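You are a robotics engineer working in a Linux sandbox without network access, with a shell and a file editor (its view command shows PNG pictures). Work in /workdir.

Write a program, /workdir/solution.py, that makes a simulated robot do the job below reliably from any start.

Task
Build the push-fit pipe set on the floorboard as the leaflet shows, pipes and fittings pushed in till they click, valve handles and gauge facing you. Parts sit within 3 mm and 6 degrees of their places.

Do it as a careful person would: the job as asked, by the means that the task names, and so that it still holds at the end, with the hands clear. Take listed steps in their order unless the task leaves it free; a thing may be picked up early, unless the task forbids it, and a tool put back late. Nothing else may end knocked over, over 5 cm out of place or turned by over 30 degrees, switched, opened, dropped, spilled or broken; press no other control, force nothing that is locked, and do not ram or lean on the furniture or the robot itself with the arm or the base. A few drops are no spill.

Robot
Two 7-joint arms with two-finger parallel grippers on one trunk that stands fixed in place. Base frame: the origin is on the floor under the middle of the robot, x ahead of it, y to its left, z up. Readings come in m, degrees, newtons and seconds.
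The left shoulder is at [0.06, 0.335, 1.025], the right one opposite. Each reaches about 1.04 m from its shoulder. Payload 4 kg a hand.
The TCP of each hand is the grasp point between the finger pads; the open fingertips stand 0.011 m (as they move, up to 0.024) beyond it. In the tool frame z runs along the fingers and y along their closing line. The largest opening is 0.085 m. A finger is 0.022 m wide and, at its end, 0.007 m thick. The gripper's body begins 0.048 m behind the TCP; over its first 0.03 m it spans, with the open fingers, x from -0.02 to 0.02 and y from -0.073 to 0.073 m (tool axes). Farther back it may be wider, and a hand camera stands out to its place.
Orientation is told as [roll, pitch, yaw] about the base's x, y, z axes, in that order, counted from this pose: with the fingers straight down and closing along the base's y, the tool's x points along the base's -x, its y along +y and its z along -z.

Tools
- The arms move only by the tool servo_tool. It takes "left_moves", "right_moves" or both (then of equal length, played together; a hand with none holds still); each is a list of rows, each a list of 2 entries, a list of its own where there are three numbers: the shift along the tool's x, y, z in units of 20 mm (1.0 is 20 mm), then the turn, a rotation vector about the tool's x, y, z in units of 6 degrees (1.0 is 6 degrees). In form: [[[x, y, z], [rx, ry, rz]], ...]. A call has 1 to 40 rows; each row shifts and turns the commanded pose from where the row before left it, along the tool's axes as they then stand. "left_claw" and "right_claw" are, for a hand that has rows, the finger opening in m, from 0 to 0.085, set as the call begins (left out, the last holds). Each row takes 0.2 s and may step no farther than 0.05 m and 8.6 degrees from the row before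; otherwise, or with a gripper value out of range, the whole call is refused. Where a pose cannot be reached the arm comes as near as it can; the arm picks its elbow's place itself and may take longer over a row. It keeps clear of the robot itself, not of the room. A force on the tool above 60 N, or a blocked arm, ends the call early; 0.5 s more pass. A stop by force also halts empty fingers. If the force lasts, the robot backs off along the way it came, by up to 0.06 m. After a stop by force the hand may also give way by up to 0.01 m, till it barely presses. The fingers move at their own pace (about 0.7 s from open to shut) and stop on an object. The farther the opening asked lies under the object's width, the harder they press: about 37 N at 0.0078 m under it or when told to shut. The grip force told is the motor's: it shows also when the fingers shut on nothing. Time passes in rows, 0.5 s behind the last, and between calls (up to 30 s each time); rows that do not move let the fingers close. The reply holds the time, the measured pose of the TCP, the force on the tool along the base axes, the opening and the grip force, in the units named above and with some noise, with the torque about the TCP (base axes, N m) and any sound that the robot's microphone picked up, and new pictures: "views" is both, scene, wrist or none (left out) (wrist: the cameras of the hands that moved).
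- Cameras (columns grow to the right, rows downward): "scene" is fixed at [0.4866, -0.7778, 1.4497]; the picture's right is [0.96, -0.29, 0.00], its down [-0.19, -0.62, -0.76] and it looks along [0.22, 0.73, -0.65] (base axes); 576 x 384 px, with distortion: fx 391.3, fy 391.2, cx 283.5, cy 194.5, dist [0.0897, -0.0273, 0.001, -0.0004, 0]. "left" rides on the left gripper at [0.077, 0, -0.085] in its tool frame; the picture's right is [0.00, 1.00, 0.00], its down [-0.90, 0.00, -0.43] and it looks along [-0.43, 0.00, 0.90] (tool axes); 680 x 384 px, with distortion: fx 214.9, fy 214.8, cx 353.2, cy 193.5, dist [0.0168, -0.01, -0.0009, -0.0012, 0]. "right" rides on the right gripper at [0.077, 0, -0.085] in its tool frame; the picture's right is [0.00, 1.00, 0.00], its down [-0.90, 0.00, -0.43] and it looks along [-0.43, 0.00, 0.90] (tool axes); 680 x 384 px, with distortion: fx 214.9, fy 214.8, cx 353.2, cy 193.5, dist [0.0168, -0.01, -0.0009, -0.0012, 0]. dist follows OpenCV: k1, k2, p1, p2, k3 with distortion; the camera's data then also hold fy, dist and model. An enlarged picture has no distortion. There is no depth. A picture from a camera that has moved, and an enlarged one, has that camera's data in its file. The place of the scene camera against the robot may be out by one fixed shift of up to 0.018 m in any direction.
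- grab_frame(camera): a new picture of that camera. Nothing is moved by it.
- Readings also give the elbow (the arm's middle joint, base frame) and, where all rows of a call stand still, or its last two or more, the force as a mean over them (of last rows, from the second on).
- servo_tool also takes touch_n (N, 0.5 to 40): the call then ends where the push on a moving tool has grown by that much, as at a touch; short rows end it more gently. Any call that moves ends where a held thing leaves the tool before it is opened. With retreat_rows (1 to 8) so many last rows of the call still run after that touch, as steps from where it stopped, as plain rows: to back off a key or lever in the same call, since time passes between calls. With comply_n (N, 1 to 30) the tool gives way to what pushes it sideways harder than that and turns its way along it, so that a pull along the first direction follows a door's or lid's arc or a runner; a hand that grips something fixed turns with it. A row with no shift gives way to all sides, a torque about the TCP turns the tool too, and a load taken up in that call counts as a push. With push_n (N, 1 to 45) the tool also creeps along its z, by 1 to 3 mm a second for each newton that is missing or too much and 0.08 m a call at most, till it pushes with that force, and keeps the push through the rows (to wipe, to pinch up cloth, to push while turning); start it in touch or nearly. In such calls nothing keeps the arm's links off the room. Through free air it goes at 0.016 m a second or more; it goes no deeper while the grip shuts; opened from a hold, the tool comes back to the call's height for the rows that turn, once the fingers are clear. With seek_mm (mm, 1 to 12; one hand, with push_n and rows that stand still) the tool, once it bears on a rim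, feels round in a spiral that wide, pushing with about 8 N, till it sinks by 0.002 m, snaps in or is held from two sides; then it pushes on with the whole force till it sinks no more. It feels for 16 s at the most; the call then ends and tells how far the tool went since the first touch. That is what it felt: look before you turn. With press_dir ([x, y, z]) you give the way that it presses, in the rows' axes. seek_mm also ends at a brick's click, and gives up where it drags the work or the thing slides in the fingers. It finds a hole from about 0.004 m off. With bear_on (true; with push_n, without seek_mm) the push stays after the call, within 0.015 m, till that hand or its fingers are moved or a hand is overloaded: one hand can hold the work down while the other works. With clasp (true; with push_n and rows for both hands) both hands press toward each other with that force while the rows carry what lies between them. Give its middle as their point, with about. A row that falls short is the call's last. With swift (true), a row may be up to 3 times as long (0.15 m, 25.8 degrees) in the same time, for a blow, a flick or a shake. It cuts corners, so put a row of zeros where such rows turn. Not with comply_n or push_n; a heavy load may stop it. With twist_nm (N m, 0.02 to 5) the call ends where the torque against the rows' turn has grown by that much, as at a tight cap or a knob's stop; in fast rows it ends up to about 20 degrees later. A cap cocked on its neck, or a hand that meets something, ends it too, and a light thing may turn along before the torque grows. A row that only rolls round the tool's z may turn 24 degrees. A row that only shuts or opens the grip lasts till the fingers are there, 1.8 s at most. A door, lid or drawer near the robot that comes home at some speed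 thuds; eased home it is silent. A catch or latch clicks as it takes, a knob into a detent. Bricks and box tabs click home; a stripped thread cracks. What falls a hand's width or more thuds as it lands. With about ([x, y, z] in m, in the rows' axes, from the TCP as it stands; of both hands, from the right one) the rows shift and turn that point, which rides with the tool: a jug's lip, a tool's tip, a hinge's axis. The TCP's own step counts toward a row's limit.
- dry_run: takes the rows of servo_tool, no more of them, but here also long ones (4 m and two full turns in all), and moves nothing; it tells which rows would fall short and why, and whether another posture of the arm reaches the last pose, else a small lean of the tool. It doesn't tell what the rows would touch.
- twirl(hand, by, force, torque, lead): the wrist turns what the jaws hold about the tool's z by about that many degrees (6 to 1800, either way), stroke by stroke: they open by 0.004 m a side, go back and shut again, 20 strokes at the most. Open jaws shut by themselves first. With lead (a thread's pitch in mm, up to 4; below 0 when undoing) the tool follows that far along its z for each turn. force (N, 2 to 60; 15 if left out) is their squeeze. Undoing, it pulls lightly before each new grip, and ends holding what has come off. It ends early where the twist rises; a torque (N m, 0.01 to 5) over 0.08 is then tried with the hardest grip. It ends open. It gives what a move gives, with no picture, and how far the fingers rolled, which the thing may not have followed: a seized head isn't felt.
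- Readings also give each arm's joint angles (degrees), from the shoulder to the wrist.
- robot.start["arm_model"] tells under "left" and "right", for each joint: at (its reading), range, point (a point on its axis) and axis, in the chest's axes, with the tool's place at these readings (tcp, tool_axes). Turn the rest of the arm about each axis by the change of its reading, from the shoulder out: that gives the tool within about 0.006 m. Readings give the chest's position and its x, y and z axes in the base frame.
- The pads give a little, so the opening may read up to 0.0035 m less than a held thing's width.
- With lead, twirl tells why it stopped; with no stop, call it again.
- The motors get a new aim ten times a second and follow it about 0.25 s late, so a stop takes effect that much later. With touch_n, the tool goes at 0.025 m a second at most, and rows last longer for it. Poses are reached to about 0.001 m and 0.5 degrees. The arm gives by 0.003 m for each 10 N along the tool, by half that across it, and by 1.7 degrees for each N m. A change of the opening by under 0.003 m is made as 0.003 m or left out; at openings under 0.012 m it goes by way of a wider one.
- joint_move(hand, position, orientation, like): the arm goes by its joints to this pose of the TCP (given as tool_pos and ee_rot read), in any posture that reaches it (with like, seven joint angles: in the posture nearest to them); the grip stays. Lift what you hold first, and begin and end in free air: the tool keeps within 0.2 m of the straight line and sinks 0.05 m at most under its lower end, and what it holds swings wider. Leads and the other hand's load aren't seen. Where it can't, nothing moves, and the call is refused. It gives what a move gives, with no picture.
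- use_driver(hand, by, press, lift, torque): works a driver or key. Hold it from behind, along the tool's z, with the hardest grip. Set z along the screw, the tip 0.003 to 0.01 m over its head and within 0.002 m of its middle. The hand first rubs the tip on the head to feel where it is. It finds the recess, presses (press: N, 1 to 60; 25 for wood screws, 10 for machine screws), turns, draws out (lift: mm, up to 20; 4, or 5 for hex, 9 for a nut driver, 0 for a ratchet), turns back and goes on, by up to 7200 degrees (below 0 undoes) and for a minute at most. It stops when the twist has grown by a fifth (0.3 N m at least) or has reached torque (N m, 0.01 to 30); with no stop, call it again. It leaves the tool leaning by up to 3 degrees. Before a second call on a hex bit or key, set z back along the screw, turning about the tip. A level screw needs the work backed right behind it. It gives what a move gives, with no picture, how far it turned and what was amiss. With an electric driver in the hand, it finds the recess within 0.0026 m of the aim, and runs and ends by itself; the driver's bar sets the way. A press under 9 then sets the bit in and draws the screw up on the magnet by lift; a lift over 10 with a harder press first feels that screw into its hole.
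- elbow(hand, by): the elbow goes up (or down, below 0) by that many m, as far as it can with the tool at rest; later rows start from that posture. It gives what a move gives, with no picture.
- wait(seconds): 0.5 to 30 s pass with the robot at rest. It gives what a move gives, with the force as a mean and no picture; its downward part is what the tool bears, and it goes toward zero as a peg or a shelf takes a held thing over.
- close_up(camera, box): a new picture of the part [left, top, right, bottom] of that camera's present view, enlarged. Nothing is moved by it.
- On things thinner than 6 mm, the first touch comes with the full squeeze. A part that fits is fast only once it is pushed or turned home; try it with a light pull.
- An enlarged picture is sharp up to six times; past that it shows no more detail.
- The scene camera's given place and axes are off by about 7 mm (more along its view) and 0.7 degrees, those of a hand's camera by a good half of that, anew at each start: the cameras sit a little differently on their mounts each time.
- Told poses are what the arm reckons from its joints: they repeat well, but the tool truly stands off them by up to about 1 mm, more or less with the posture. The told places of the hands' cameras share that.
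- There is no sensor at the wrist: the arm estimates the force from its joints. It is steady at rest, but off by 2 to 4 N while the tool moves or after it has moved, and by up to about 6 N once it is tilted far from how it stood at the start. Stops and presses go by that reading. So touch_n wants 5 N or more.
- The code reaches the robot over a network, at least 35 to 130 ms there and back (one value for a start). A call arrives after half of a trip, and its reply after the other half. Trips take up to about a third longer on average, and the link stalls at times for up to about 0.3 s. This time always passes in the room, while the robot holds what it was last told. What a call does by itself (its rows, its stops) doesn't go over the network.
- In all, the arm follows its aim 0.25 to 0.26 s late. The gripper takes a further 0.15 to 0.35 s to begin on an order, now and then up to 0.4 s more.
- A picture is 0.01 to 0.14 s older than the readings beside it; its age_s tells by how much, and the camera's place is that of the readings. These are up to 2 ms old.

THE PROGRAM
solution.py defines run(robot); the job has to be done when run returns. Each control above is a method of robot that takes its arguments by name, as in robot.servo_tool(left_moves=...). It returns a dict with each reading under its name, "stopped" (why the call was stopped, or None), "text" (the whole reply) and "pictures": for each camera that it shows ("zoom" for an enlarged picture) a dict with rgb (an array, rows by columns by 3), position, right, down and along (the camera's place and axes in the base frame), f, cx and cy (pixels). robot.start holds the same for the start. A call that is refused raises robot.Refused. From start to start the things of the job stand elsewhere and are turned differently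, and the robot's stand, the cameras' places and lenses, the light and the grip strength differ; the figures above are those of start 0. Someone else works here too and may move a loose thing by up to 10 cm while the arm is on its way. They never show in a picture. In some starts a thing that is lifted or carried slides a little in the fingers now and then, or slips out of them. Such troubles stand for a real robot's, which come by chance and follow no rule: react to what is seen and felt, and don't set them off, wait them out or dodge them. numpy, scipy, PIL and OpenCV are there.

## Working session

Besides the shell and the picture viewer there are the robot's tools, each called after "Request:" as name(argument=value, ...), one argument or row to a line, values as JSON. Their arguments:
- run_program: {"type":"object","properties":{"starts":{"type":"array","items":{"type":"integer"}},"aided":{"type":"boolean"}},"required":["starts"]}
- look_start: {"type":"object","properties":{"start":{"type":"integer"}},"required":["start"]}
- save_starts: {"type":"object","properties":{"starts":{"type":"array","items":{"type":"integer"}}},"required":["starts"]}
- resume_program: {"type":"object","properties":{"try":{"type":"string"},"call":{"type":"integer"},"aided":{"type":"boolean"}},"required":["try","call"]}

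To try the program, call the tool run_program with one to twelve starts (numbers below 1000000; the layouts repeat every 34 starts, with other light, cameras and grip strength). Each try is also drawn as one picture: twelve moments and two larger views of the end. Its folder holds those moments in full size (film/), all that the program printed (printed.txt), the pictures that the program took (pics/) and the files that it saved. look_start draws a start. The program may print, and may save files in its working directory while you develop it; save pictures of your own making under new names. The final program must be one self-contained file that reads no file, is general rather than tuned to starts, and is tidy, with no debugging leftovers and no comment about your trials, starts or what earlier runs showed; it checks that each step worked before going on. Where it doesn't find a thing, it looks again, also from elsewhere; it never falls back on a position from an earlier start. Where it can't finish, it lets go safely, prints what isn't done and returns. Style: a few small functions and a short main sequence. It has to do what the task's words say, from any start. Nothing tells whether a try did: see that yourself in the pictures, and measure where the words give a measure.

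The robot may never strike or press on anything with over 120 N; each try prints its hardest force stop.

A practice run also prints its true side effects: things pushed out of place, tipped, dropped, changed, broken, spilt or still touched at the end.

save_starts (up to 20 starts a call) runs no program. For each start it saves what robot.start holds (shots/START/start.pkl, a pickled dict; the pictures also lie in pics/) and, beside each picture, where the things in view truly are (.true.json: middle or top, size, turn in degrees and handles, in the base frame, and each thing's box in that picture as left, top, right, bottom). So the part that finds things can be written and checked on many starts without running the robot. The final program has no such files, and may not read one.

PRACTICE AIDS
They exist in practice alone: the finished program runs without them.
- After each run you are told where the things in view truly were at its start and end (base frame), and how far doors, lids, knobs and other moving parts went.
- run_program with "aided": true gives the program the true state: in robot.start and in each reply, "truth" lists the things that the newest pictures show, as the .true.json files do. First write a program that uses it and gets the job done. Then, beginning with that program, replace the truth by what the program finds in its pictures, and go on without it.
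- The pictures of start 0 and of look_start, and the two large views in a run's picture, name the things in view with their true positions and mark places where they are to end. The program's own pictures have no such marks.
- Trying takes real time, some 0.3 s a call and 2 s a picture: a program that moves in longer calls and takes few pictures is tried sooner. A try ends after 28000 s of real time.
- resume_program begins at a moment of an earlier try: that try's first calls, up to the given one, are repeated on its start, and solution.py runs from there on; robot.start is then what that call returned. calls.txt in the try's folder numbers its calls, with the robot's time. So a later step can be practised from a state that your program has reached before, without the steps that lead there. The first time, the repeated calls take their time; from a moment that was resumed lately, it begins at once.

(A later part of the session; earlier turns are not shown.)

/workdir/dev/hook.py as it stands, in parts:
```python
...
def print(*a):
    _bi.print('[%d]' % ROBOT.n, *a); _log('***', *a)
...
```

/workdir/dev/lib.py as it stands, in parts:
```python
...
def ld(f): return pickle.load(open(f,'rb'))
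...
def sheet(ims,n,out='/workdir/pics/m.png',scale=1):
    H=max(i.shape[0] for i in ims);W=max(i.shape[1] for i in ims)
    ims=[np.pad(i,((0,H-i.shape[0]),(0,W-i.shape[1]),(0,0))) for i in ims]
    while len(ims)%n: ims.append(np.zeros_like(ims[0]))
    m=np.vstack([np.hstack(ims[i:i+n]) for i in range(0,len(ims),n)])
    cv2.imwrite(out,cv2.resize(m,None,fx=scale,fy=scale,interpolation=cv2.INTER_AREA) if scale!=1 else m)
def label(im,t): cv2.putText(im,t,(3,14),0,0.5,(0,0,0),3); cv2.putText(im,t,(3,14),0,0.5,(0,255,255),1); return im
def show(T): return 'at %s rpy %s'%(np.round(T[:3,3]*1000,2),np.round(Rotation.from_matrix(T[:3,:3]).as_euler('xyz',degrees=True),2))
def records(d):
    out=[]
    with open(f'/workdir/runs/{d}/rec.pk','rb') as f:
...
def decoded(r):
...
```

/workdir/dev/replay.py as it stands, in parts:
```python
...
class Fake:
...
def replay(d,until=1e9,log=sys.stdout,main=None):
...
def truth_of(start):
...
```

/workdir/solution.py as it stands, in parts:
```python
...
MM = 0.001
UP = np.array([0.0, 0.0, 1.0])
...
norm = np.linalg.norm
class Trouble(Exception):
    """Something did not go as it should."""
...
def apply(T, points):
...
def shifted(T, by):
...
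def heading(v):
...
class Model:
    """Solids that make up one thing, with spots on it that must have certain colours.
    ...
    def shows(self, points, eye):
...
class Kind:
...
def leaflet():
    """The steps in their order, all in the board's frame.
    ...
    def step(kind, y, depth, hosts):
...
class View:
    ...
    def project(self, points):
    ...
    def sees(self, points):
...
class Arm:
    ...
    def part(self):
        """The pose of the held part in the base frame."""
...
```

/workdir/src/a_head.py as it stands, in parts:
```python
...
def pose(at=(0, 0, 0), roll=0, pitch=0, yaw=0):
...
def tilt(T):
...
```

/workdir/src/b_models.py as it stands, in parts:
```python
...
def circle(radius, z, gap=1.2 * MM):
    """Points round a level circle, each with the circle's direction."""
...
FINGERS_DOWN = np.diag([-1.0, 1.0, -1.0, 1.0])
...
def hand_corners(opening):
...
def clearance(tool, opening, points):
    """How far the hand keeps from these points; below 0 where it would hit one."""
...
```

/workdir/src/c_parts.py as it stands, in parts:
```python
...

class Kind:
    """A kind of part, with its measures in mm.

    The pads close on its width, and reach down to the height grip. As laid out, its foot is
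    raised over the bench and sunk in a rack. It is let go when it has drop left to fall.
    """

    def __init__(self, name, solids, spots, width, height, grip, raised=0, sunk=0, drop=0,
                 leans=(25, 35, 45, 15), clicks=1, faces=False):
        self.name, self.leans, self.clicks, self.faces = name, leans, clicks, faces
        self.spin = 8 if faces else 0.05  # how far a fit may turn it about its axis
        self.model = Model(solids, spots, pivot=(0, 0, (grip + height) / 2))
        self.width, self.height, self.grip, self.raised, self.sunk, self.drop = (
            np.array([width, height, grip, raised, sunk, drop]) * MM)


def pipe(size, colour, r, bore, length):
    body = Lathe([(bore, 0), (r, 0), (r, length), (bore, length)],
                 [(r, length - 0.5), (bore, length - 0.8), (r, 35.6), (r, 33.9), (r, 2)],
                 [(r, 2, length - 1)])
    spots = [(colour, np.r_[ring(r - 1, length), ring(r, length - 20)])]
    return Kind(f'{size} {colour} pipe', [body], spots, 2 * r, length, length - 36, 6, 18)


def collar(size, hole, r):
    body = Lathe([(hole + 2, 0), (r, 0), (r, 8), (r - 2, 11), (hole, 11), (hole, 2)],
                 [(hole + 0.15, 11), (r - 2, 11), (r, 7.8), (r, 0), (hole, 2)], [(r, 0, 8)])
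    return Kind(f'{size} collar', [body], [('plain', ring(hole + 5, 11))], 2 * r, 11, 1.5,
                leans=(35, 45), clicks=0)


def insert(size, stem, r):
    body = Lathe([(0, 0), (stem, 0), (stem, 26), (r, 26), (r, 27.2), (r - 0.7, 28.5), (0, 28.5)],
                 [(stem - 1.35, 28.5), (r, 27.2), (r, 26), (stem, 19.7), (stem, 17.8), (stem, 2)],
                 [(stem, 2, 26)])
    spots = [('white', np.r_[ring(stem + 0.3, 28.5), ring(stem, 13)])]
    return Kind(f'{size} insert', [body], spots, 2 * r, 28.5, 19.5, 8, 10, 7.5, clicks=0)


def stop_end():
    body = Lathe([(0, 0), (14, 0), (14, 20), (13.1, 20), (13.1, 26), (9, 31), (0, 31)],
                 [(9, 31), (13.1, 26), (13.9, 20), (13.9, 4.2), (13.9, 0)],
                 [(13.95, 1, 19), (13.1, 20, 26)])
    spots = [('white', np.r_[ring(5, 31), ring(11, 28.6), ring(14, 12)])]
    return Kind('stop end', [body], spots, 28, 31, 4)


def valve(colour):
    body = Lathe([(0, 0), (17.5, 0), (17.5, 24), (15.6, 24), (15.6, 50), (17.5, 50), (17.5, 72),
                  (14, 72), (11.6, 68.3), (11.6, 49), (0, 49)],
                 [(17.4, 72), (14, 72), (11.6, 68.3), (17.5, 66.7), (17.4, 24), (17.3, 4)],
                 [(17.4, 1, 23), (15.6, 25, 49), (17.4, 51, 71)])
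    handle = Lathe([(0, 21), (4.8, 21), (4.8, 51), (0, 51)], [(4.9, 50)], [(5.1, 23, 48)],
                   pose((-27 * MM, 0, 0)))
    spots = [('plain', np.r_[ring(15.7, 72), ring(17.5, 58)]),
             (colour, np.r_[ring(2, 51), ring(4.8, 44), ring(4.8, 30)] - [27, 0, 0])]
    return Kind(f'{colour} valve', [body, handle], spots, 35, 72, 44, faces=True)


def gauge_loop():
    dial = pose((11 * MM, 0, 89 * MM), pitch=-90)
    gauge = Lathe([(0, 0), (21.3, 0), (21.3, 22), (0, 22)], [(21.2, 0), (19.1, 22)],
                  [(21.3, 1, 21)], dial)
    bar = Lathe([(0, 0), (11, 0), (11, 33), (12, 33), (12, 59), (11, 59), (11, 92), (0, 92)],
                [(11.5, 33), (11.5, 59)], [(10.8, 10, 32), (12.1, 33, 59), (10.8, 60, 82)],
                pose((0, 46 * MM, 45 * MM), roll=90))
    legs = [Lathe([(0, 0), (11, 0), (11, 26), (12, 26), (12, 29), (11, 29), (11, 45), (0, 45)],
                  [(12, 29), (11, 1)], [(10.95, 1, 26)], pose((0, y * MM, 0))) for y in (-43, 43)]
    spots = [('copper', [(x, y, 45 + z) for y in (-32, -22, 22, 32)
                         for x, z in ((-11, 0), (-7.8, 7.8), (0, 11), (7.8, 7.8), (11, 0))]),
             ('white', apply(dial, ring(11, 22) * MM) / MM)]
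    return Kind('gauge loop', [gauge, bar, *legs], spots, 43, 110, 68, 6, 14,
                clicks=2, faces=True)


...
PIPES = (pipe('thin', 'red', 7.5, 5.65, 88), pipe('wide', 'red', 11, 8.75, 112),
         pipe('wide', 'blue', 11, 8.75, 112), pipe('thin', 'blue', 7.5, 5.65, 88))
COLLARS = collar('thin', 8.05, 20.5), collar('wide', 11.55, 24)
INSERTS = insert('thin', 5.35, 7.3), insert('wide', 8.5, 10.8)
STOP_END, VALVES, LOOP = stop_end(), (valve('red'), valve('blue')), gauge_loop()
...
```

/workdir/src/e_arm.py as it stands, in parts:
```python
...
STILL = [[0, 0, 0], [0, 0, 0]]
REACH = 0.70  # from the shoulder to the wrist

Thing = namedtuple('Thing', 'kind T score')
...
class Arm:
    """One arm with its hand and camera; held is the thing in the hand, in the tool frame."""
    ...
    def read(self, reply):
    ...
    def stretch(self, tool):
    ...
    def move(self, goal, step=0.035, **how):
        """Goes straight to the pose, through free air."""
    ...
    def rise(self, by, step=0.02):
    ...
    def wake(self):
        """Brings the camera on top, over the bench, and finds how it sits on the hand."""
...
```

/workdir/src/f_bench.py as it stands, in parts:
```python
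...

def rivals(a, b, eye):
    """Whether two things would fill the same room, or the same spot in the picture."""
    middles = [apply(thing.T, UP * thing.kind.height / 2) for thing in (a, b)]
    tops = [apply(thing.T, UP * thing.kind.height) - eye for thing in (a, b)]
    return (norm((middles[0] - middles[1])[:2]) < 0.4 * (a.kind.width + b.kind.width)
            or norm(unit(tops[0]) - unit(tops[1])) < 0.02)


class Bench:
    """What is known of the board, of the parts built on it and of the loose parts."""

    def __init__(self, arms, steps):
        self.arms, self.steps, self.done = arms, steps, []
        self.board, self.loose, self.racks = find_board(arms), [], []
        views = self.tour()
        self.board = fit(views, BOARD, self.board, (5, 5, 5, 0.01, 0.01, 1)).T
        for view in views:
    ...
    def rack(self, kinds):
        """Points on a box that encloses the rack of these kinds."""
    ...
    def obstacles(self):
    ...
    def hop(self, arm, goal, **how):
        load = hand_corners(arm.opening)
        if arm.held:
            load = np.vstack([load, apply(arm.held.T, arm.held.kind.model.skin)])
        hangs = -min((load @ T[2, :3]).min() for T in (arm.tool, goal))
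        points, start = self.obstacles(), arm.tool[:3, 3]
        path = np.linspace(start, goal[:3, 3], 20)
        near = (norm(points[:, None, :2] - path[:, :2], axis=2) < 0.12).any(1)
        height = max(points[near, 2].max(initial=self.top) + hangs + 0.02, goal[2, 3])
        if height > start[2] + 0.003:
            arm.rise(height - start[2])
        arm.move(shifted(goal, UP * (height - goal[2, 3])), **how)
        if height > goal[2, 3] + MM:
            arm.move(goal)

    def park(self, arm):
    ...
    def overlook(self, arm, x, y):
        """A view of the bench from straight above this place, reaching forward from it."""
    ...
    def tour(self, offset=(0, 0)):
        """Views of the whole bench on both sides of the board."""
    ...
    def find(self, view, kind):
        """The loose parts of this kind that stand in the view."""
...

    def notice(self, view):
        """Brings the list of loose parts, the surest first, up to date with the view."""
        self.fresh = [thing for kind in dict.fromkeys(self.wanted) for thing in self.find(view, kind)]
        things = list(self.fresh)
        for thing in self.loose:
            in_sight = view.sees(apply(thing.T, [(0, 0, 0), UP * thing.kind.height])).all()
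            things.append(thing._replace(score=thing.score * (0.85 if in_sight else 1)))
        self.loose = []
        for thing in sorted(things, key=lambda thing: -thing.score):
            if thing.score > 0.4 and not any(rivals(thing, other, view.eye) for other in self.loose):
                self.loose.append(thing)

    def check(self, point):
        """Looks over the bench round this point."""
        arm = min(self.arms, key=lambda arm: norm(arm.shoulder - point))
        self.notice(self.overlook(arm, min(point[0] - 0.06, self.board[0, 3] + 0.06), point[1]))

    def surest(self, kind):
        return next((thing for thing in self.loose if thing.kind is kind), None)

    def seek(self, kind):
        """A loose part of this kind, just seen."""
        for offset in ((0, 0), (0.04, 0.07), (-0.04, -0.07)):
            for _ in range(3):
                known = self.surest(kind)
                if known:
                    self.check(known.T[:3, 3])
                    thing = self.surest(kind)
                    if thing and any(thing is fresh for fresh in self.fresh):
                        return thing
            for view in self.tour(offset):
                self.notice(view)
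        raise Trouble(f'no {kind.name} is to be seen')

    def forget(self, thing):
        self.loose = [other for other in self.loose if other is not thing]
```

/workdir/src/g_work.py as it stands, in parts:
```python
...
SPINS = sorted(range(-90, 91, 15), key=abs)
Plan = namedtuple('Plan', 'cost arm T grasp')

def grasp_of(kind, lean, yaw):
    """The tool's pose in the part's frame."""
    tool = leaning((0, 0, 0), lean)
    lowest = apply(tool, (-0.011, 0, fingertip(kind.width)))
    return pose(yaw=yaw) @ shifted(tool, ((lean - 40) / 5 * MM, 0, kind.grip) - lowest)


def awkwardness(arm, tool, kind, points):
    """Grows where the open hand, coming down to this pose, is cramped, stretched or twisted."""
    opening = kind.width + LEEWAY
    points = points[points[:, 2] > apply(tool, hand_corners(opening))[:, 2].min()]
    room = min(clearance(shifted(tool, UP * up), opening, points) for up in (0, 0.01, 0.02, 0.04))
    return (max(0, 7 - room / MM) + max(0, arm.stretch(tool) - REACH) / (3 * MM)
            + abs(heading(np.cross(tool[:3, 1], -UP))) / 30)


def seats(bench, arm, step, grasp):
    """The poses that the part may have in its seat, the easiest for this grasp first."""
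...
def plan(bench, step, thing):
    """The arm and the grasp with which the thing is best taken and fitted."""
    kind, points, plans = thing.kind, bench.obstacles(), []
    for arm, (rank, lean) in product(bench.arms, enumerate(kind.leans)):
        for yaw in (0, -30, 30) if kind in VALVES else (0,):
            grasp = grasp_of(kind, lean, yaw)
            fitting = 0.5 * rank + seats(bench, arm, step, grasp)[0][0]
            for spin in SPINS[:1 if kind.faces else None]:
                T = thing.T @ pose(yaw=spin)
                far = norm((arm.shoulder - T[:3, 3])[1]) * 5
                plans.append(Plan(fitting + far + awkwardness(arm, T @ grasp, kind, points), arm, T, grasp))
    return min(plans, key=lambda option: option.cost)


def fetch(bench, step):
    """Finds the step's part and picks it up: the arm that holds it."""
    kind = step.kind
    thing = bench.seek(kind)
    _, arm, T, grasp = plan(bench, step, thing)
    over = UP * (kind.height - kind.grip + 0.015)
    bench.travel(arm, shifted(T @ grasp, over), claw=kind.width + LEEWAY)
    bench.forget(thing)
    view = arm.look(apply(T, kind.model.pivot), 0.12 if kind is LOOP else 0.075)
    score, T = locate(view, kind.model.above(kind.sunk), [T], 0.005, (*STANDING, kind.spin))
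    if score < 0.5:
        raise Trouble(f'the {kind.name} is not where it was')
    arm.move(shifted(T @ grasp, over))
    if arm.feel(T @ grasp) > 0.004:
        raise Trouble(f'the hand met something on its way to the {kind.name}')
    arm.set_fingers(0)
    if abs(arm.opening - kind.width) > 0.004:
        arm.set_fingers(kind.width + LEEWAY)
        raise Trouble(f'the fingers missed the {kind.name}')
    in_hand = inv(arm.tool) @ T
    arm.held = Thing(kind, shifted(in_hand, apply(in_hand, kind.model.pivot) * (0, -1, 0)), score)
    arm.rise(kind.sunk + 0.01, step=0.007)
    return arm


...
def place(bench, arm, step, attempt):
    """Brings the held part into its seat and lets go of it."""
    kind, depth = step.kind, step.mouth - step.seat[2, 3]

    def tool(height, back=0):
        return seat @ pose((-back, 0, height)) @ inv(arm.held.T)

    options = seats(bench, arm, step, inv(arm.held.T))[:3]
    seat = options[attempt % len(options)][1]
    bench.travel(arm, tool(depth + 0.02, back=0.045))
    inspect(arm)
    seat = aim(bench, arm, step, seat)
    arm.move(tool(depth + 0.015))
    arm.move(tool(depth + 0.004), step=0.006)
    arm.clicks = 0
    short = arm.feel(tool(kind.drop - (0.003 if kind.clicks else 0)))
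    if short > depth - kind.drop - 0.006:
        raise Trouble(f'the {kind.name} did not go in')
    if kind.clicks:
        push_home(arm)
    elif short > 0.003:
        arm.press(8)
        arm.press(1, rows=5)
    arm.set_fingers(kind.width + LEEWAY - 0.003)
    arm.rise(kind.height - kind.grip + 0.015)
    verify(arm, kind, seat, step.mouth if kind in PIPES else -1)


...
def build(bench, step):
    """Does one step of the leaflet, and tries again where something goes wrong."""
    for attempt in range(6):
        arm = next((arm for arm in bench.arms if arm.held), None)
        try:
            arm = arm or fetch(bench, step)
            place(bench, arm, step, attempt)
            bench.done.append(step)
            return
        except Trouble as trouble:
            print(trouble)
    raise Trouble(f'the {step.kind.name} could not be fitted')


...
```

```bash
cd /workdir && python3 - <<'E'
s=open('src/f_bench.py').read()
i=s.index('def rivals'); j=s.index('class Bench')
s=s[:i]+'''def overlap(a, b):
    middles = [apply(thing.T, UP * thing.kind.height / 2) for thing in (a, b)]
    return norm((middles[0] - middles[1])[:2]) < 0.4 * (a.kind.width + b.kind.width)


def sift(things, rivals):
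    """The things that are likely and have no likelier rival, the surest first."""
    kept = []
    for thing in sorted(things, key=lambda thing: -thing.score):
        if thing.score > 0.4 and not any(rivals(thing, other) for other in kept):
            kept.append(thing)
    return kept


'''+s[j:]
i=s.index('    def notice'); j=s.index('    def forget')
s=s[:i]+'''    def notice(self, view):
        """Brings the list of loose parts up to date: those of them that the view shows."""
        def top(thing):
            return apply(thing.T, UP * thing.kind.height)

        def faded(thing):
            in_sight = view.sees(np.array([thing.T[:3, 3], top(thing)])).all()
            return thing._replace(score=thing.score * (0.85 if in_sight else 1))

        seen = sift([thing for kind in dict.fromkeys(self.wanted) for thing in self.find(view, kind)],
                    lambda a, b: norm(view.project(top(a)) - view.project(top(b))) < 8)
        self.loose = sift(seen + [faded(thing) for thing in self.loose], overlap)
        return [thing for thing in self.loose
                if any(other.kind is thing.kind and overlap(thing, other) for other in seen)]

    def check(self, point):
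        """Looks over the bench round this point: the parts that are seen there."""
        arm = min(self.arms, key=lambda arm: norm(arm.shoulder - point))
        return self.notice(self.overlook(arm, min(point[0] - 0.06, self.board[0, 3] + 0.06), point[1]))

    def seek(self, kind, near):
        """A loose part of this kind that has just been seen, by choice one near this point."""
        def best(things):
            return max((thing for thing in things if thing.kind is kind), default=None,
                       key=lambda thing: min(thing.score, 0.7) - 0.3 * norm(thing.T[:3, 3] - near))

        for offset in ((0, 0), (0.04, 0.07), (-0.04, -0.07), None):
            for _ in range(3):
                known = best(self.loose)
                thing = known and best(self.check(known.T[:3, 3]))
                if thing:
                    return thing
            for view in self.tour(offset) if offset else ():
                self.notice(view)
        raise Trouble(f'no {kind.name} is to be seen')

'''+s[j:]
s=s.replace("""        height = max(points[near, 2].max(initial=self.top) + hangs + 0.02, goal[2, 3])
        if height > start[2] + 0.003:
            arm.rise(height - start[2])
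        arm.move(shifted(goal, UP * (height - goal[2, 3])), **how)
        if height > goal[2, 3] + MM:
            arm.move(goal)
""","""        height = points[near, 2].max(initial=self.top) + hangs + 0.02
        if height > start[2]:
            arm.rise(height - start[2])
        if height > goal[2, 3]:
            arm.move(shifted(goal, UP * (height - goal[2, 3])), **how)
        arm.move(goal, **how)
""")
open('src/f_bench.py','w').write(s)
s=open('src/g_work.py').read()
s=s.replace("thing = bench.seek(kind)","thing = bench.seek(kind, apply(bench.board, step.seat[:3, 3]))")
s=s.replace("""    if score < 0.5:
        raise Trouble(f'the {kind.name} is not where it was')""","""    if score < 0.5:
        bench.check(thing.T[:3, 3])
        raise Trouble(f'the {kind.name} is not where it was')""")
s=s.replace("max(0, arm.stretch(tool) - REACH) / (3 * MM)","max(0, arm.stretch(shifted(tool, UP * 0.1)) - REACH) / (4 * MM)")
s=s.replace("""    for attempt in range(6):
        arm = next((arm for arm in bench.arms if arm.held), None)
        try:
            arm = arm or fetch(bench, step)
            place(bench, arm, step, attempt)
""","""    for attempt in range(6):
        arm = next((arm for arm in bench.arms if arm.held), None)
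        try:
            place(bench, arm or fetch(bench, step), step, attempt if arm else 0)
""")
open('src/g_work.py','w').write(s)
s=open('src/e_arm.py').read()
s=s.replace("REACH = 0.70","REACH = 0.69")
open('src/e_arm.py','w').write(s)
E
cat > dev/t5.py <<'E'
exec(open('/workdir/dev/replay.py').read())
def main(robot):
    arms = [Arm(robot, side) for side in ('left', 'right')]
    for arm in arms: arm.wake()
    return Bench(arms, leaflet())
b=replay(sys.argv[1],main=main)
for t in b.loose: _bi.print(t.kind.name,'%.2f'%t.score,show(t.T))
for s in b.steps:
    near=apply(b.board,s.seat[:3,3]); t=min([t for t in b.loose if t.kind is s.kind],key=lambda t:norm(t.T[:3,3]-near))
    p=plan(b,s,t); c,T=seats(b,p.arm,s,p.grasp)[0]; _bi.print('        seat cost %.1f yaw %.0f'%(c,heading(T[:3,0])));b.forget(t); b.done.append(s)
E
python3 dev/t5.py 018_start4 | tail -35 | cut -c1-100 | paste - -; cat src/*.py dev/hook.py > solution.py
```

```text
   5 mount 0.98 d[ 0.3 -0.4 -2.6] r[-0.1 -0.2  0.5]	  10 mount 0.98 d[-3.6  2.1  7.5] r[ 0.1 -0.3  0.1]
Traceback (most recent call last):
  File "/workdir/dev/t5.py", line 6, in <module>
    b=replay(sys.argv[1],main=main)
  File "<string>", line 16, in replay
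  File "/workdir/dev/t5.py", line 5, in main
    return Bench(arms, leaflet())
  File "/workdir/src/f_bench.py", line 60, in __init__
    views = self.tour()
  File "/workdir/src/f_bench.py", line 134, in tour
    return [self.overlook(arm, x + dx, y + dy * arm.outward) for arm in self.arms
            ~~~~~~~~~~~~~^^^^^^^^^^^^^^^^^^^^^^^^^^^^^^^^^^^
  File "/workdir/src/f_bench.py", line 125, in overlook
    self.travel(arm, shifted(tool, (x, y, self.top + OVERHEAD) - apply(tool, arm.mount[:3, 3])),
    ~~~~~~~~~~~^^^^^^^^^^^^^^^^^^^^^^^^^^^^^^^^^^^^^^^^^^^^^^^^^^^^^^^^^^^^^^^^^^^^^^^^^^^^^^^^^
                claw=WIDEST)
                ^^^^^^^^^^^^
  File "/workdir/src/f_bench.py", line 99, in travel
    self.park(other)
    ~~~~~~~~~^^^^^^^
  File "/workdir/src/f_bench.py", line 120, in park
    self.hop(arm, goal)
    ~~~~~~~~^^^^^^^^^^^
  File "/workdir/src/f_bench.py", line 115, in hop
    arm.move(goal, **how)
    ~~~~~~~~^^^^^^^^^^^^^
  File "/workdir/src/e_arm.py", line 61, in move
    raise Trouble(f'the {self.side} arm does not reach {np.round(goal[:3, 3], 2)}')
Trouble: the left arm does not reach [0.45 0.5  1.07]
```

```bash
cd /workdir && cat >> dev/replay.py <<'E'
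KINDS={'thin red pipe':PIPES[0],'wide red pipe':PIPES[1],'wide blue pipe':PIPES[2],'thin blue pipe':PIPES[3],'thin pipe collar':COLLARS[0],'wide pipe collar':COLLARS[1],
 'thin pipe insert':INSERTS[0],'wide pipe insert':INSERTS[1],'push-fit stop end':STOP_END,'red service valve':VALVES[0],'blue service valve':VALVES[1],'copper test loop':LOOP}
def true_things(start):
    out=[]
    for t in truth_of(start):
        k=KINDS[t['name']]
        if k is LOOP: continue
        T=pose([*t['centre'][:2],0.74+k.raised],yaw=t['yaw']+90 if k.faces else 0)
        out.append(Thing(k,T@pose((0.007,0,0)) if k.faces else T,0.9))
    return out+[Thing(LOOP,pose((0.825,-0.33,0.746)),0.9)]
def true_bench(start):
    class R: start=ld(f'/workdir/shots/0/start.pkl')
    b=Bench.__new__(Bench); b.arms=[Arm(R,s) for s in ('left','right')]; b.steps=leaflet(); b.done=[]; b.board=pose((0.705,-0.03,0.798)); b.loose=true_things(start)
    b.racks=[b.rack(kinds) for kinds in (PIPES, INSERTS, (LOOP,))]; return b
def looks(d):
    """(n, side, picture, tool, opening, truth, box) of each close-up"""
    last=None
    for n,(name,k,r) in enumerate(records(d)):
        if name=='close_up':
            s=k['camera']
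            if s!='scene': yield n,s,decoded(r)['pictures']['zoom'],pose(last[s+'_tool_pos'],*last[s+'_ee_rot'])@FINGERS_DOWN,last[s+'_grip_width'],r.get('truth'),k['box']
        elif 'left_tool_pos' in r: last=r
E
cat > dev/t6.py <<'E'
exec(open('/workdir/dev/replay.py').read())
class ROBOT: n=0
_LOG=open('/dev/null','w')
for st in range(20):
    b=true_bench(st); out=[]
    for i,s in enumerate(b.steps):
        near=apply(b.board,s.seat[:3,3]); c=[t for t in b.loose if t.kind is s.kind]
        if not c: b.done.append(s); continue
        t=min(c,key=lambda t:norm(t.T[:3,3]-near))
        p=plan(b,s,t); c,T=seats(b,p.arm,s,p.grasp)[0]
        tool=p.T@p.grasp; far=apply(tool,hand_corners(s.kind.width+0.016)); far=(far[:,0]-(far[:,2]-0.74)*0.3).max() if abs(t.T[1,3]+0.05)<0.3 else 0
        if st==0 or p.cost>3 or far>0.85: out.append('%s %s %.1f(%.1f) l%.0f y%.0f/%.0f x%.3f'%(s.kind.name,p.arm.side[0],p.cost,c,180-tilt(p.grasp),heading(np.cross(tool[:3,1],-UP)),heading(np.cross((T@p.grasp)[:3,1],-UP)),far))
        b.forget(t); b.done.append(s)
    _bi.print(st,' | '.join(out))
E
python3 dev/t6.py
```

```text
0 thin red pipe l 0.6(0.0) l25 y-0/-0 x0.779 | wide red pipe l 0.1(0.0) l25 y-0/-0 x0.000 | wide blue pipe l 0.7(0.1) l25 y-0/-0 x0.831 | thin blue pipe l 0.6(0.0) l35 y-0/-0 x0.000 | thin collar l 0.6(0.5) l35 y-0/-15 x0.000 | wide collar r 2.6(1.4) l45 y-0/-0 x0.605 | wide collar l 2.1(1.4) l45 y-0/-0 x0.000 | thin collar r 0.8(0.5) l35 y-0/15 x0.000 | thin insert l 0.7(0.0) l25 y-0/-0 x0.655 | wide insert l 0.7(0.0) l25 y-0/-0 x0.711 | wide insert l 0.8(0.5) l25 y-0/-15 x0.000 | thin insert l 1.3(0.5) l35 y-0/-15 x0.000 | stop end r 2.4(0.8) l25 y-45/15 x0.763 | stop end r 0.7(0.0) l25 y-0/-0 x0.000 | red valve r 0.8(0.0) l25 y-18/-0 x0.000 | blue valve r 11.0(1.0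) l25 y-63/-30 x0.734 | gauge loop r 0.5(0.0) l35 y-0/-0 x0.814
1 
2 blue valve r 3.3(0.8) l15 y3/-0 x0.812
3 wide collar l 3.2(1.4) l45 y-30/-0 x0.000
4 thin collar l 5.3(0.5) l35 y60/-15 x0.000
5 thin collar l 3.1(0.5) l35 y-75/-15 x0.000
6 thin collar l 6.6(0.5) l45 y-45/-15 x0.000 | wide collar r 6.7(3.8) l35 y75/-0 x0.789
7 thin collar l 3.1(0.5) l35 y-75/-15 x0.000 | thin collar r 12.1(0.5) l35 y75/15 x0.782
8 
9 wide collar r 4.4(1.4) l45 y60/-0 x0.716
10 thin collar r 3.5(0.5) l45 y60/15 x0.701 | stop end r 4.7(0.8) l25 y30/15 x0.782 | blue valve r 3.1(1.0) l25 y49/30 x0.766
11 thin collar l 3.6(0.5) l35 y-90/-15 x0.000 | blue valve r 4.1(1.0) l15 y13/30 x0.819
12 wide collar r 3.3(1.4) l45 y30/-0 x0.691 | wide collar l 3.5(1.4) l45 y-45/-0 x0.000
13 
14 
15 thin collar l 3.0(0.5) l35 y75/-15 x0.000 | wide collar r 4.5(1.4) l45 y60/-0 x0.699
16 stop end r 5.6(0.8) l25 y15/15 x0.787 | blue valve r 7.8(1.0) l25 y-59/-30 x0.754
17 thin collar r 11.7(0.5) l35 y60/15 x0.786
18 blue valve r 10.1(1.0) l45 y57/30 x0.765
19 
```

```bash
cd /workdir && cat > dev/t7.py <<'E'
exec(open('/workdir/dev/replay.py').read())
ims=[]
for st,i in ((0,15),(4,4),(6,4),(6,6),(7,7),(17,7),(16,12),(16,15),(18,15)):
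    b=true_bench(st)
    for s in b.steps[:i+1]:
        near=apply(b.board,s.seat[:3,3]); c=[t for t in b.loose if t.kind is s.kind]
        t=min(c,key=lambda t:norm(t.T[:3,3]-near))
        if s is not b.steps[i]: b.forget(t); b.done.append(s)
    P=b.obstacles(); k=t.kind; arm=b.arms[int(t.T[1,3]<0)]; res=[]
    for lee in (16,9):
      for up in ((0,) if k in COLLARS else (0,16)):
        best=(-99,)
        for lean in k.leans+(55,):
            for y in range(-120,121,10):
                tool=shifted(pose(t.T[:3,3])@grasp_of(k,lean,y),UP*up*MM)
                if arm.stretch(tool)>0.71: continue
                if k.faces and abs(y-heading(t.T[:3,0]))>45: continue
                Q=P[P[:,2]>apply(tool,hand_corners(k.width+lee*MM))[:,2].min()]
                room=min(clearance(shifted(tool,UP*u),k.width+lee*MM,Q) for u in (0,.01,.02,.04))
                best=max(best,(round(room*1000,1),-abs(y),lean,y))
        res.append((lee,up,float(best[0]),best[2:]))
    _bi.print(st,k.name,t.T[:2,3],res)
    im=np.full((400,400,3),255,np.uint8)
    for p in P[np.argsort(P[:,2])]:
        u,v=200-(p[1]-t.T[1,3])*1500,200-(p[0]-t.T[0,3])*1500; h=(p[2]-0.74)/0.13
        cv2.circle(im,(int(u),int(v)),2,(int(255*(1-h)),100,int(255*h)),-1)
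    ims.append(label(im,'%d %s'%(st,k.name)))
sheet(ims,5)
E
python3 dev/t7.py
```

```text
0 blue valve [ 0.704 -0.219] [(16, 0, 4.0, (15, -70)), (16, 16, 8.1, (55, 10)), (9, 0, 4.1, (15, -70)), (9, 16, 4.6, (55, 10))]
4 thin collar [0.704 0.325] [(16, 0, 5.1, (55, -60)), (9, 0, 4.6, (35, 60))]
6 thin collar [0.715 0.331] [(16, 0, 5.0, (55, -50)), (9, 0, 4.1, (55, -50))]
6 wide collar [0.565 0.29 ] [(16, 0, 8.0, (55, 0)), (9, 0, 4.5, (55, 0))]
7 thin collar [ 0.734 -0.239] [(16, 0, -1.3, (35, 70)), (9, 0, -1.3, (35, 70))]
17 thin collar [ 0.748 -0.251] [(16, 0, -1.8, (35, 60)), (9, 0, -1.8, (35, 60))]
16 stop end [ 0.763 -0.319] [(16, 0, 4.3, (15, 40)), (16, 16, 9.0, (25, 20)), (9, 0, 4.0, (15, 40)), (9, 16, 5.5, (25, 20))]
16 blue valve [ 0.726 -0.234] [(16, 0, 8.2, (15, -50)), (16, 16, 8.2, (55, 10)), (9, 0, 4.7, (15, -50)), (9, 16, 4.7, (55, 10))]
18 blue valve [ 0.744 -0.224] [(16, 0, 4.9, (55, 70)), (16, 16, 8.1, (55, 30)), (9, 0, 4.6, (55, 70)), (9, 16, 4.6, (15, -10))]
```

View /workdir/pics/m.png

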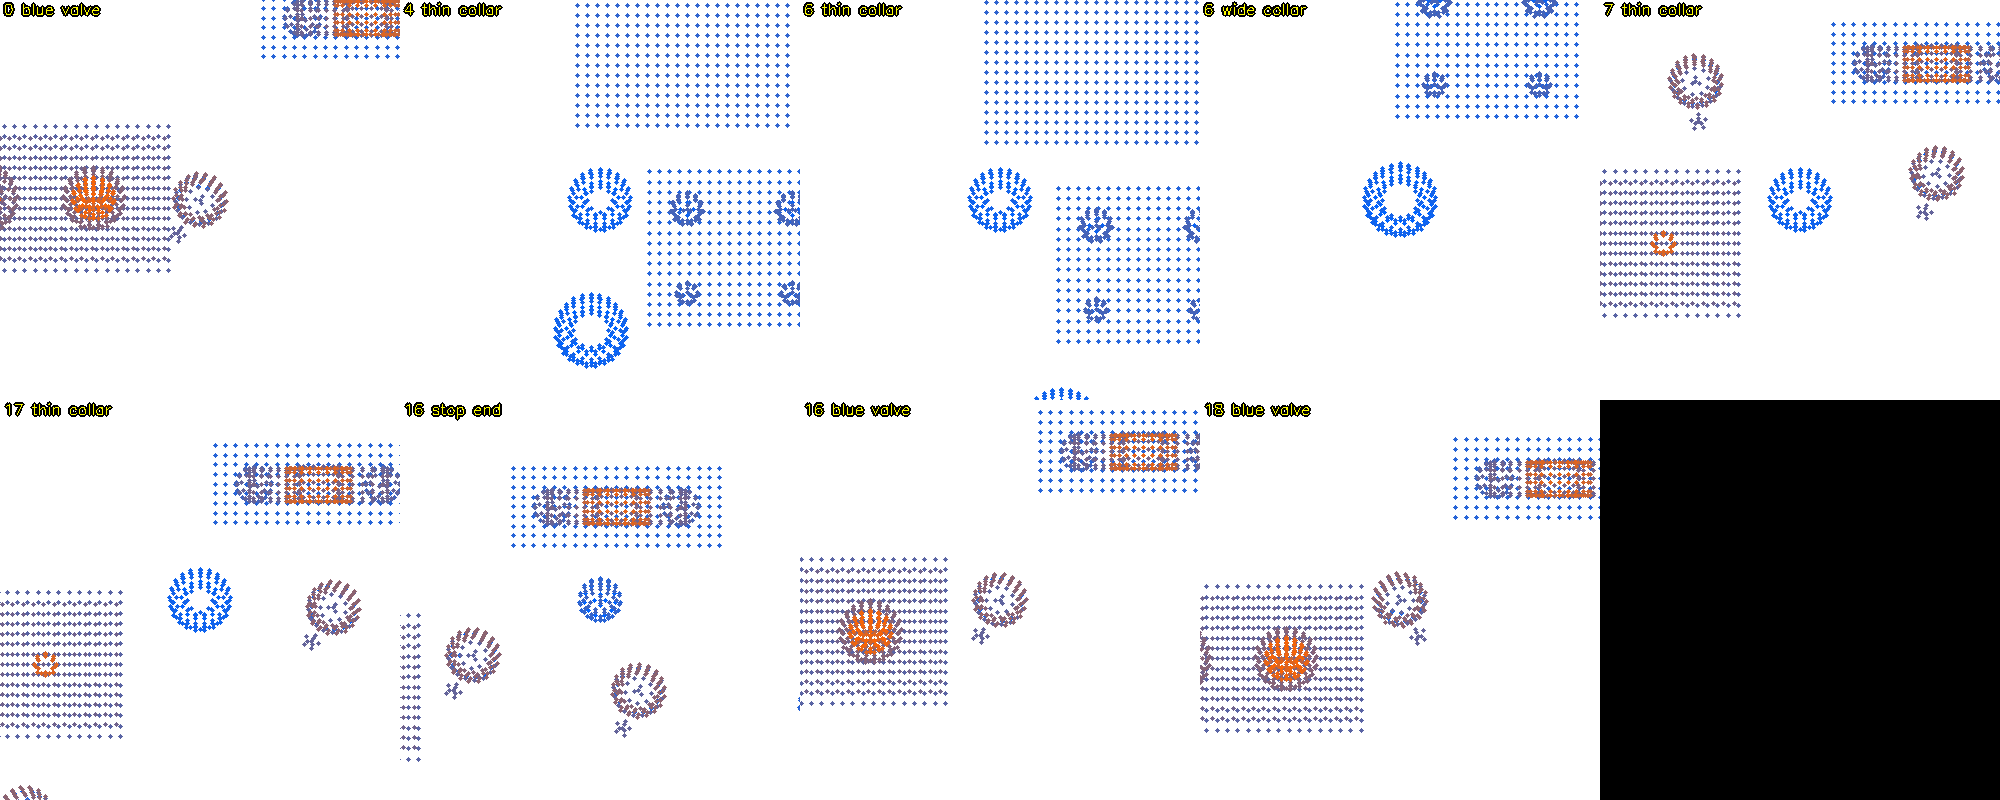

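```bash
cd /workdir && python3 - <<'E'
s=open('src/c_parts.py').read()
i=s.index('class Kind'); j=s.index('def pipe')
s=s[:i]+'''class Kind:
    """A kind of part, with its measures in mm.

    The pads close on its width and reach down to one of the heights grips. In a rack, its foot
    is raised over the bench and sunk under the rack's top. It is let go with drop left to fall.
    """

    def __init__(self, name, solids, spots, width, height, grips, raised=0, sunk=0, drop=0,
                 clicks=1, faces=False):
        self.name, self.clicks, self.faces = name, clicks, faces
        self.spin = 8 if faces else 0.05  # how far a fit may turn it about its axis
        self.model = Model(solids, spots, pivot=(0, 0, (grips[0] + height) / 2))
        self.grips = np.array(grips) * MM
        self.width, self.height, self.raised, self.sunk, self.drop = (
            np.array([width, height, raised, sunk, drop]) * MM)


'''+s[j:]
s=s.replace("length, length - 36, 6, 18)","length, [length - 36], 6, 18)")
s=s.replace("""2 * r, 11, 1.5,
                leans=(35, 45), clicks=0)""","2 * r, 11, [1.5], clicks=0)")
s=s.replace("28.5, 19.5, 8","28.5, [19.5], 8").replace("28, 31, 4)","28, 31, [4, 13])").replace("35, 72, 44,","35, 72, [44, 60],").replace("43, 110, 68,","43, 110, [68],")
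open('src/c_parts.py','w').write(s)
s=open('src/g_work.py').read()
s=s.replace("def grasp_of(kind, lean, yaw):","def grasp_of(kind, lean, grip, yaw):").replace("0, kind.grip) - lowest","0, grip) - lowest")
s=s.replace("SPINS = ","LEANS = (25, 35, 45, 15, 55, 5)\nSPINS = ")
i=s.index("    kind, points, plans = thing.kind"); j=s.index('def fetch')
s=s[:i]+'''    kind, points, plans = thing.kind, bench.obstacles(), []
    points = points[norm((points - thing.T[:3, 3])[:, :2], axis=1) < 0.2]
    for arm, lean, grip, yaw in product(bench.arms, LEANS, kind.grips, (0, -30, 30) if kind in VALVES else (0,)):
        grasp = grasp_of(kind, lean, grip, yaw)
        cost = 0.4 * LEANS.index(lean) + 1.5 * (grip > kind.grips[0]) + 5 * abs(arm.shoulder[1] - thing.T[1, 3])
        if plans and cost > min(plans)[0]:
            continue
        cost += seats(bench, arm, step, grasp)[0][0]
        for T in [thing.T @ pose(yaw=spin) for spin in SPINS[:1 if kind.faces else None]]:
            plans.append((cost + awkwardness(arm, T @ grasp, kind, points), len(plans), arm, T, grasp))
    cost, _, *choice = min(plans)
    return Plan(cost, *choice)


def headroom(kind, T, tool):
    """How far the hand must rise from this grasp for its fingertips to be well over the part."""
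    return (apply(T, kind.model.skin)[:, 2].max() + 0.015
            - apply(tool, hand_corners(kind.width))[:, 2].min())


'''+s[j:]
s=s.replace("over = UP * (kind.height - kind.grip + 0.015)","over = UP * headroom(kind, T, T @ grasp)").replace("arm.rise(kind.height - kind.grip + 0.015)","arm.rise(headroom(kind, seat, arm.tool))")
open('src/g_work.py','w').write(s)
E
time python3 dev/t6.py | cut -c1-400;  cat src/*.py dev/hook.py > solution.py
```

```text
0 thin red pipe l 0.6(0.0) l25 y-0/-0 x0.779 | wide red pipe l 0.1(0.0) l25 y-0/-0 x0.000 | wide blue pipe l 0.7(0.1) l25 y-0/-0 x0.831 | thin blue pipe l 0.5(0.0) l35 y-0/-0 x0.000 | thin collar l 0.6(0.5) l25 y-0/-15 x0.000 | wide collar r 2.8(0.4) l55 y-0/-0 x0.603 | wide collar l 1.8(0.0) l55 y-0/-0 x0.000 | thin collar r 0.8(0.5) l25 y-0/15 x0.000 | thin insert l 0.7(0.0) l25 y-0/-0 x0.655 | 
1 
2 
3 
4 thin collar l 5.4(0.5) l25 y60/-15 x0.000
5 thin collar l 3.1(0.5) l25 y75/-15 x0.000
6 thin collar l 5.7(0.0) l55 y-45/-0 x0.000 | wide collar r 7.1(3.8) l35 y75/-0 x0.789
7 thin collar l 3.1(0.5) l25 y75/-15 x0.000 | thin collar r 3.5(0.5) l25 y75/15 x0.784
8 
9 wide collar r 4.7(1.4) l45 y60/-0 x0.716
10 thin collar r 3.8(0.5) l45 y60/15 x0.701 | stop end r 3.0(0.5) l25 y30/15 x0.779
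11 thin collar l 3.6(0.5) l25 y90/-15 x0.000
12 wide collar r 3.5(0.4) l55 y30/-0 x0.690 | wide collar l 3.2(0.0) l55 y-45/-0 x0.000
13 
14 
15 thin collar l 3.0(0.5) l25 y75/-15 x0.000 | wide collar r 4.1(0.4) l55 y45/-0 x0.692
16 stop end r 3.7(0.5) l25 y15/15 x0.784 | blue valve r 4.6(0.0) l25 y-29/-0 x0.735
17 wide collar r 3.1(0.4) l55 y15/-0 x0.615
18 wide collar r 3.0(0.4) l55 y-0/-0 x0.564 | blue valve r 3.7(0.0) l45 y27/-0 x0.750
19 
real	1m15.878s
user	1m15.868s
sys	0m0.116s
```

Request:
run_program(
  starts=[4,7,0],
  aided=true,
)

```text
start 4: the program ran to its end; ended at 646 s after 411 calls; force stops 0; side effects: none; picture: runs/020_start4/film.png
truly, at the start (base frame, m): thin pipe collar middle [0.704, 0.325, 0.745], turned -110.0 degrees; thin pipe insert middle [0.642, 0.267, 0.762], turned -90.0 degrees; wide pipe collar middle [0.631, -0.196, 0.745], turned -72.0 degrees; wide pipe insert middle [0.698, 0.197, 0.762], turned -90.0 degrees; wide pipe collar middle [0.617, 0.331, 0.745], turned -102.0 degrees; wide pipe insert middle [0.698, 0.267, 0.762], turned -90.0 degrees; thin pipe collar middle [0.626, -0.373, 0.745], turned -84.0 degrees; thin pipe insert middle [0.642, 0.197, 0.762], turned -90.0 degrees; thin red pipe middle [0.775, 0.225, 0.79], turned -90.0 degrees; push-fit stop end middle [0.551, -0.437, 0.755], turned -97.0 degrees; wide red pipe middle [0.835, 0.315, 0.802], turned -90.0 degrees; red service valve middle [0.699, -0.318, 0.776], turned -77.0 degrees; wide blue pipe middle [0.835, 0.225, 0.802], turned -90.0 degrees; blue service valve middle [0.737, -0.255, 0.776], turned -79.0 degrees; thin blue pipe middle [0.775, 0.315, 0.79], turned -90.0 degrees; push-fit stop end middle [0.703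, -0.448, 0.755], turned -109.0 degrees
truly, at the end (base frame, m): thin pipe collar middle [0.705, 0.088, 0.803], turned 175.0 degrees; thin pipe insert middle [0.705, -0.148, 0.84], turned -93.0 degrees; wide pipe collar middle [0.705, 0.013, 0.803], turned -73.0 degrees; wide pipe insert middle [0.705, 0.013, 0.864], turned -90.0 degrees; wide pipe collar middle [0.704, -0.073, 0.803], turned -72.0 degrees; thin pipe collar middle [0.705, -0.148, 0.803], turned -69.0 degrees; thin pipe insert middle [0.705, 0.088, 0.84], turned -92.0 degrees; thin red pipe middle [0.705, 0.088, 0.808], turned -90.0 degrees; push-fit stop end middle [0.705, -0.148, 0.85], turned -97.0 degrees; wide red pipe middle [0.705, 0.013, 0.82], turned -90.0 degrees; red service valve middle [0.698, 0.013, 0.891], turned -91.0 degrees; wide blue pipe middle [0.705, -0.073, 0.82], turned -90.0 degrees; blue service valve middle [0.698, -0.073, 0.891], turned -90.0 degrees; thin blue pipe middle [0.705, -0.148, 0.808], turned -90.0 degrees; push-fit stop end middle [0.705, 0.088, 0.85], turned -108.0 degrees; copper test loop middle [0.705, -0.031, 0.961], turned -90.0 degrees
[411] cpu 62 s

start 7: the program ran to its end; ended at 647 s after 411 calls; force stops 0; side effects: none; picture: runs/020_start7/film.png
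truly, at the start (base frame, m): thin pipe collar middle [0.683, 0.325, 0.745], turned -93.0 degrees; thin pipe insert middle [0.642, 0.267, 0.762], turned -90.0 degrees; wide pipe collar middle [0.597, -0.259, 0.745], turned -65.0 degrees; wide pipe insert middle [0.698, 0.197, 0.762], turned -90.0 degrees; wide pipe collar middle [0.565, 0.368, 0.745], turned -81.0 degrees; wide pipe insert middle [0.698, 0.267, 0.762], turned -90.0 degrees; thin pipe collar middle [0.734, -0.239, 0.745], turned -85.0 degrees; thin pipe insert middle [0.642, 0.197, 0.762], turned -90.0 degrees; thin red pipe middle [0.775, 0.225, 0.79], turned -90.0 degrees; push-fit stop end middle [0.624, -0.391, 0.755], turned -103.0 degrees; wide red pipe middle [0.835, 0.315, 0.802], turned -90.0 degrees; red service valve middle [0.745, -0.328, 0.776], turned -108.0 degrees; wide blue pipe middle [0.835, 0.225, 0.802], turned -90.0 degrees; blue service valve middle [0.806, -0.17, 0.776], turned -86.0 degrees; thin blue pipe middle [0.775, 0.315, 0.79], turned -90.0 degrees; push-fit stop end middle [0.766, -0.425, 0.755], turned -85.0 degrees
truly, at the end (base frame, m): thin pipe collar middle [0.705, 0.088, 0.803], turned 177.0 degrees; thin pipe insert middle [0.705, -0.148, 0.84], turned -90.0 degrees; wide pipe collar middle [0.705, 0.013, 0.803], turned -64.0 degrees; wide pipe insert middle [0.705, 0.013, 0.864], turned -90.0 degrees; wide pipe collar middle [0.705, -0.073, 0.803], turned -81.0 degrees; wide pipe insert middle [0.705, -0.073, 0.864], turned -91.0 degrees; thin pipe collar middle [0.705, -0.148, 0.803], turned -145.0 degrees; thin pipe insert middle [0.705, 0.088, 0.84], turned -90.0 degrees; thin red pipe middle [0.705, 0.088, 0.808], turned -90.0 degrees; push-fit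 stop end middle [0.705, 0.088, 0.85], turned -104.0 degrees; wide red pipe middle [0.705, 0.013, 0.82], turned -90.0 degrees; red service valve middle [0.698, 0.013, 0.891], turned -90.0 degrees; wide blue pipe middle [0.705, -0.073, 0.82], turned -90.0 degrees; blue service valve middle [0.698, -0.073, 0.891], turned -90.0 degrees; thin blue pipe middle [0.705, -0.148, 0.808], turned -90.0 degrees; push-fit stop end middle [0.705, -0.148, 0.85], turned -84.0 degrees
[411] cpu 61 s

start 0: the program ran to its end; ended at 476 s after 287 calls; force stops 0; side effects: pf insert is still touched; picture: runs/020_start0/film.png
truly, at the start (base frame, m): thin pipe collar middle [0.705, 0.357, 0.745], turned -92.0 degrees; thin pipe insert middle [0.642, 0.267, 0.762], turned -90.0 degrees; wide pipe collar middle [0.597, -0.189, 0.745], turned -73.0 degrees; wide pipe insert middle [0.698, 0.197, 0.762], turned -90.0 degrees; wide pipe collar middle [0.57, 0.299, 0.745], turned -97.0 degrees; wide pipe insert middle [0.698, 0.267, 0.762], turned -90.0 degrees; thin pipe collar middle [0.662, -0.389, 0.745], turned -92.0 degrees; thin pipe insert middle [0.642, 0.197, 0.762], turned -90.0 degrees; thin red pipe middle [0.775, 0.225, 0.79], turned -90.0 degrees; push-fit stop end middle [0.773, -0.465, 0.755], turned -100.0 degrees; wide red pipe middle [0.835, 0.315, 0.802], turned -90.0 degrees; red service valve middle [0.74, -0.365, 0.776], turned -108.0 degrees; wide blue pipe middle [0.835, 0.225, 0.802], turned -90.0 degrees; blue service valve middle [0.698, -0.215, 0.776], turned -123.0 degrees; thin blue pipe middle [0.775, 0.315, 0.79], turned -90.0 degrees; push-fit stop end middle [0.734, -0.302, 0.755], turned -88.0 degrees
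truly, at the end (base frame, m): thin pipe collar middle [0.705, 0.087, 0.803], turned -107.0 degrees; thin pipe insert middle [0.642, 0.267, 0.762], turned -90.0 degrees; wide pipe collar middle [0.705, 0.013, 0.803], turned -74.0 degrees; wide pipe insert middle [0.454, 0.5, 1.039], turned -90.0 degrees; wide pipe collar middle [0.706, -0.073, 0.803], turned -107.0 degrees; wide pipe insert middle [0.698, 0.267, 0.762], turned -90.0 degrees; thin pipe collar middle [0.705, -0.148, 0.803], turned -77.0 degrees; thin pipe insert middle [0.705, 0.088, 0.84], turned -91.0 degrees; thin red pipe middle [0.705, 0.088, 0.808], turned -90.0 degrees; push-fit stop end middle [0.773, -0.465, 0.755], turned -100.0 degrees; wide red pipe middle [0.705, 0.013, 0.82], turned -90.0 degrees; red service valve middle [0.74, -0.365, 0.776], turned -108.0 degrees; wide blue pipe middle [0.705, -0.073, 0.82], turned -76.0 degrees; blue service valve middle [0.698, -0.215, 0.776], turned -123.0 degrees; thin blue pipe middle [0.705, -0.148, 0.808], turned -111.0 degrees; push-fit stop end middle [0.734, -0.302, 0.755], turned -88.0 degrees
[176] the wide collar slipped out of the fingers
[270] the left arm does not reach [0.66 0.01 0.94]
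[271] the left arm does not reach [0.66 0.   0.94]
[276] the left arm does not reach [0.7  0.01 0.94]
[278] the left arm does not reach [0.66 0.01 0.94]
[280] the left arm does not reach [0.66 0.   0.94]
[285] the left arm does not reach [0.7  0.01 0.94]
[285] the wide insert could not be fitted
[287] cpu 59 s
```

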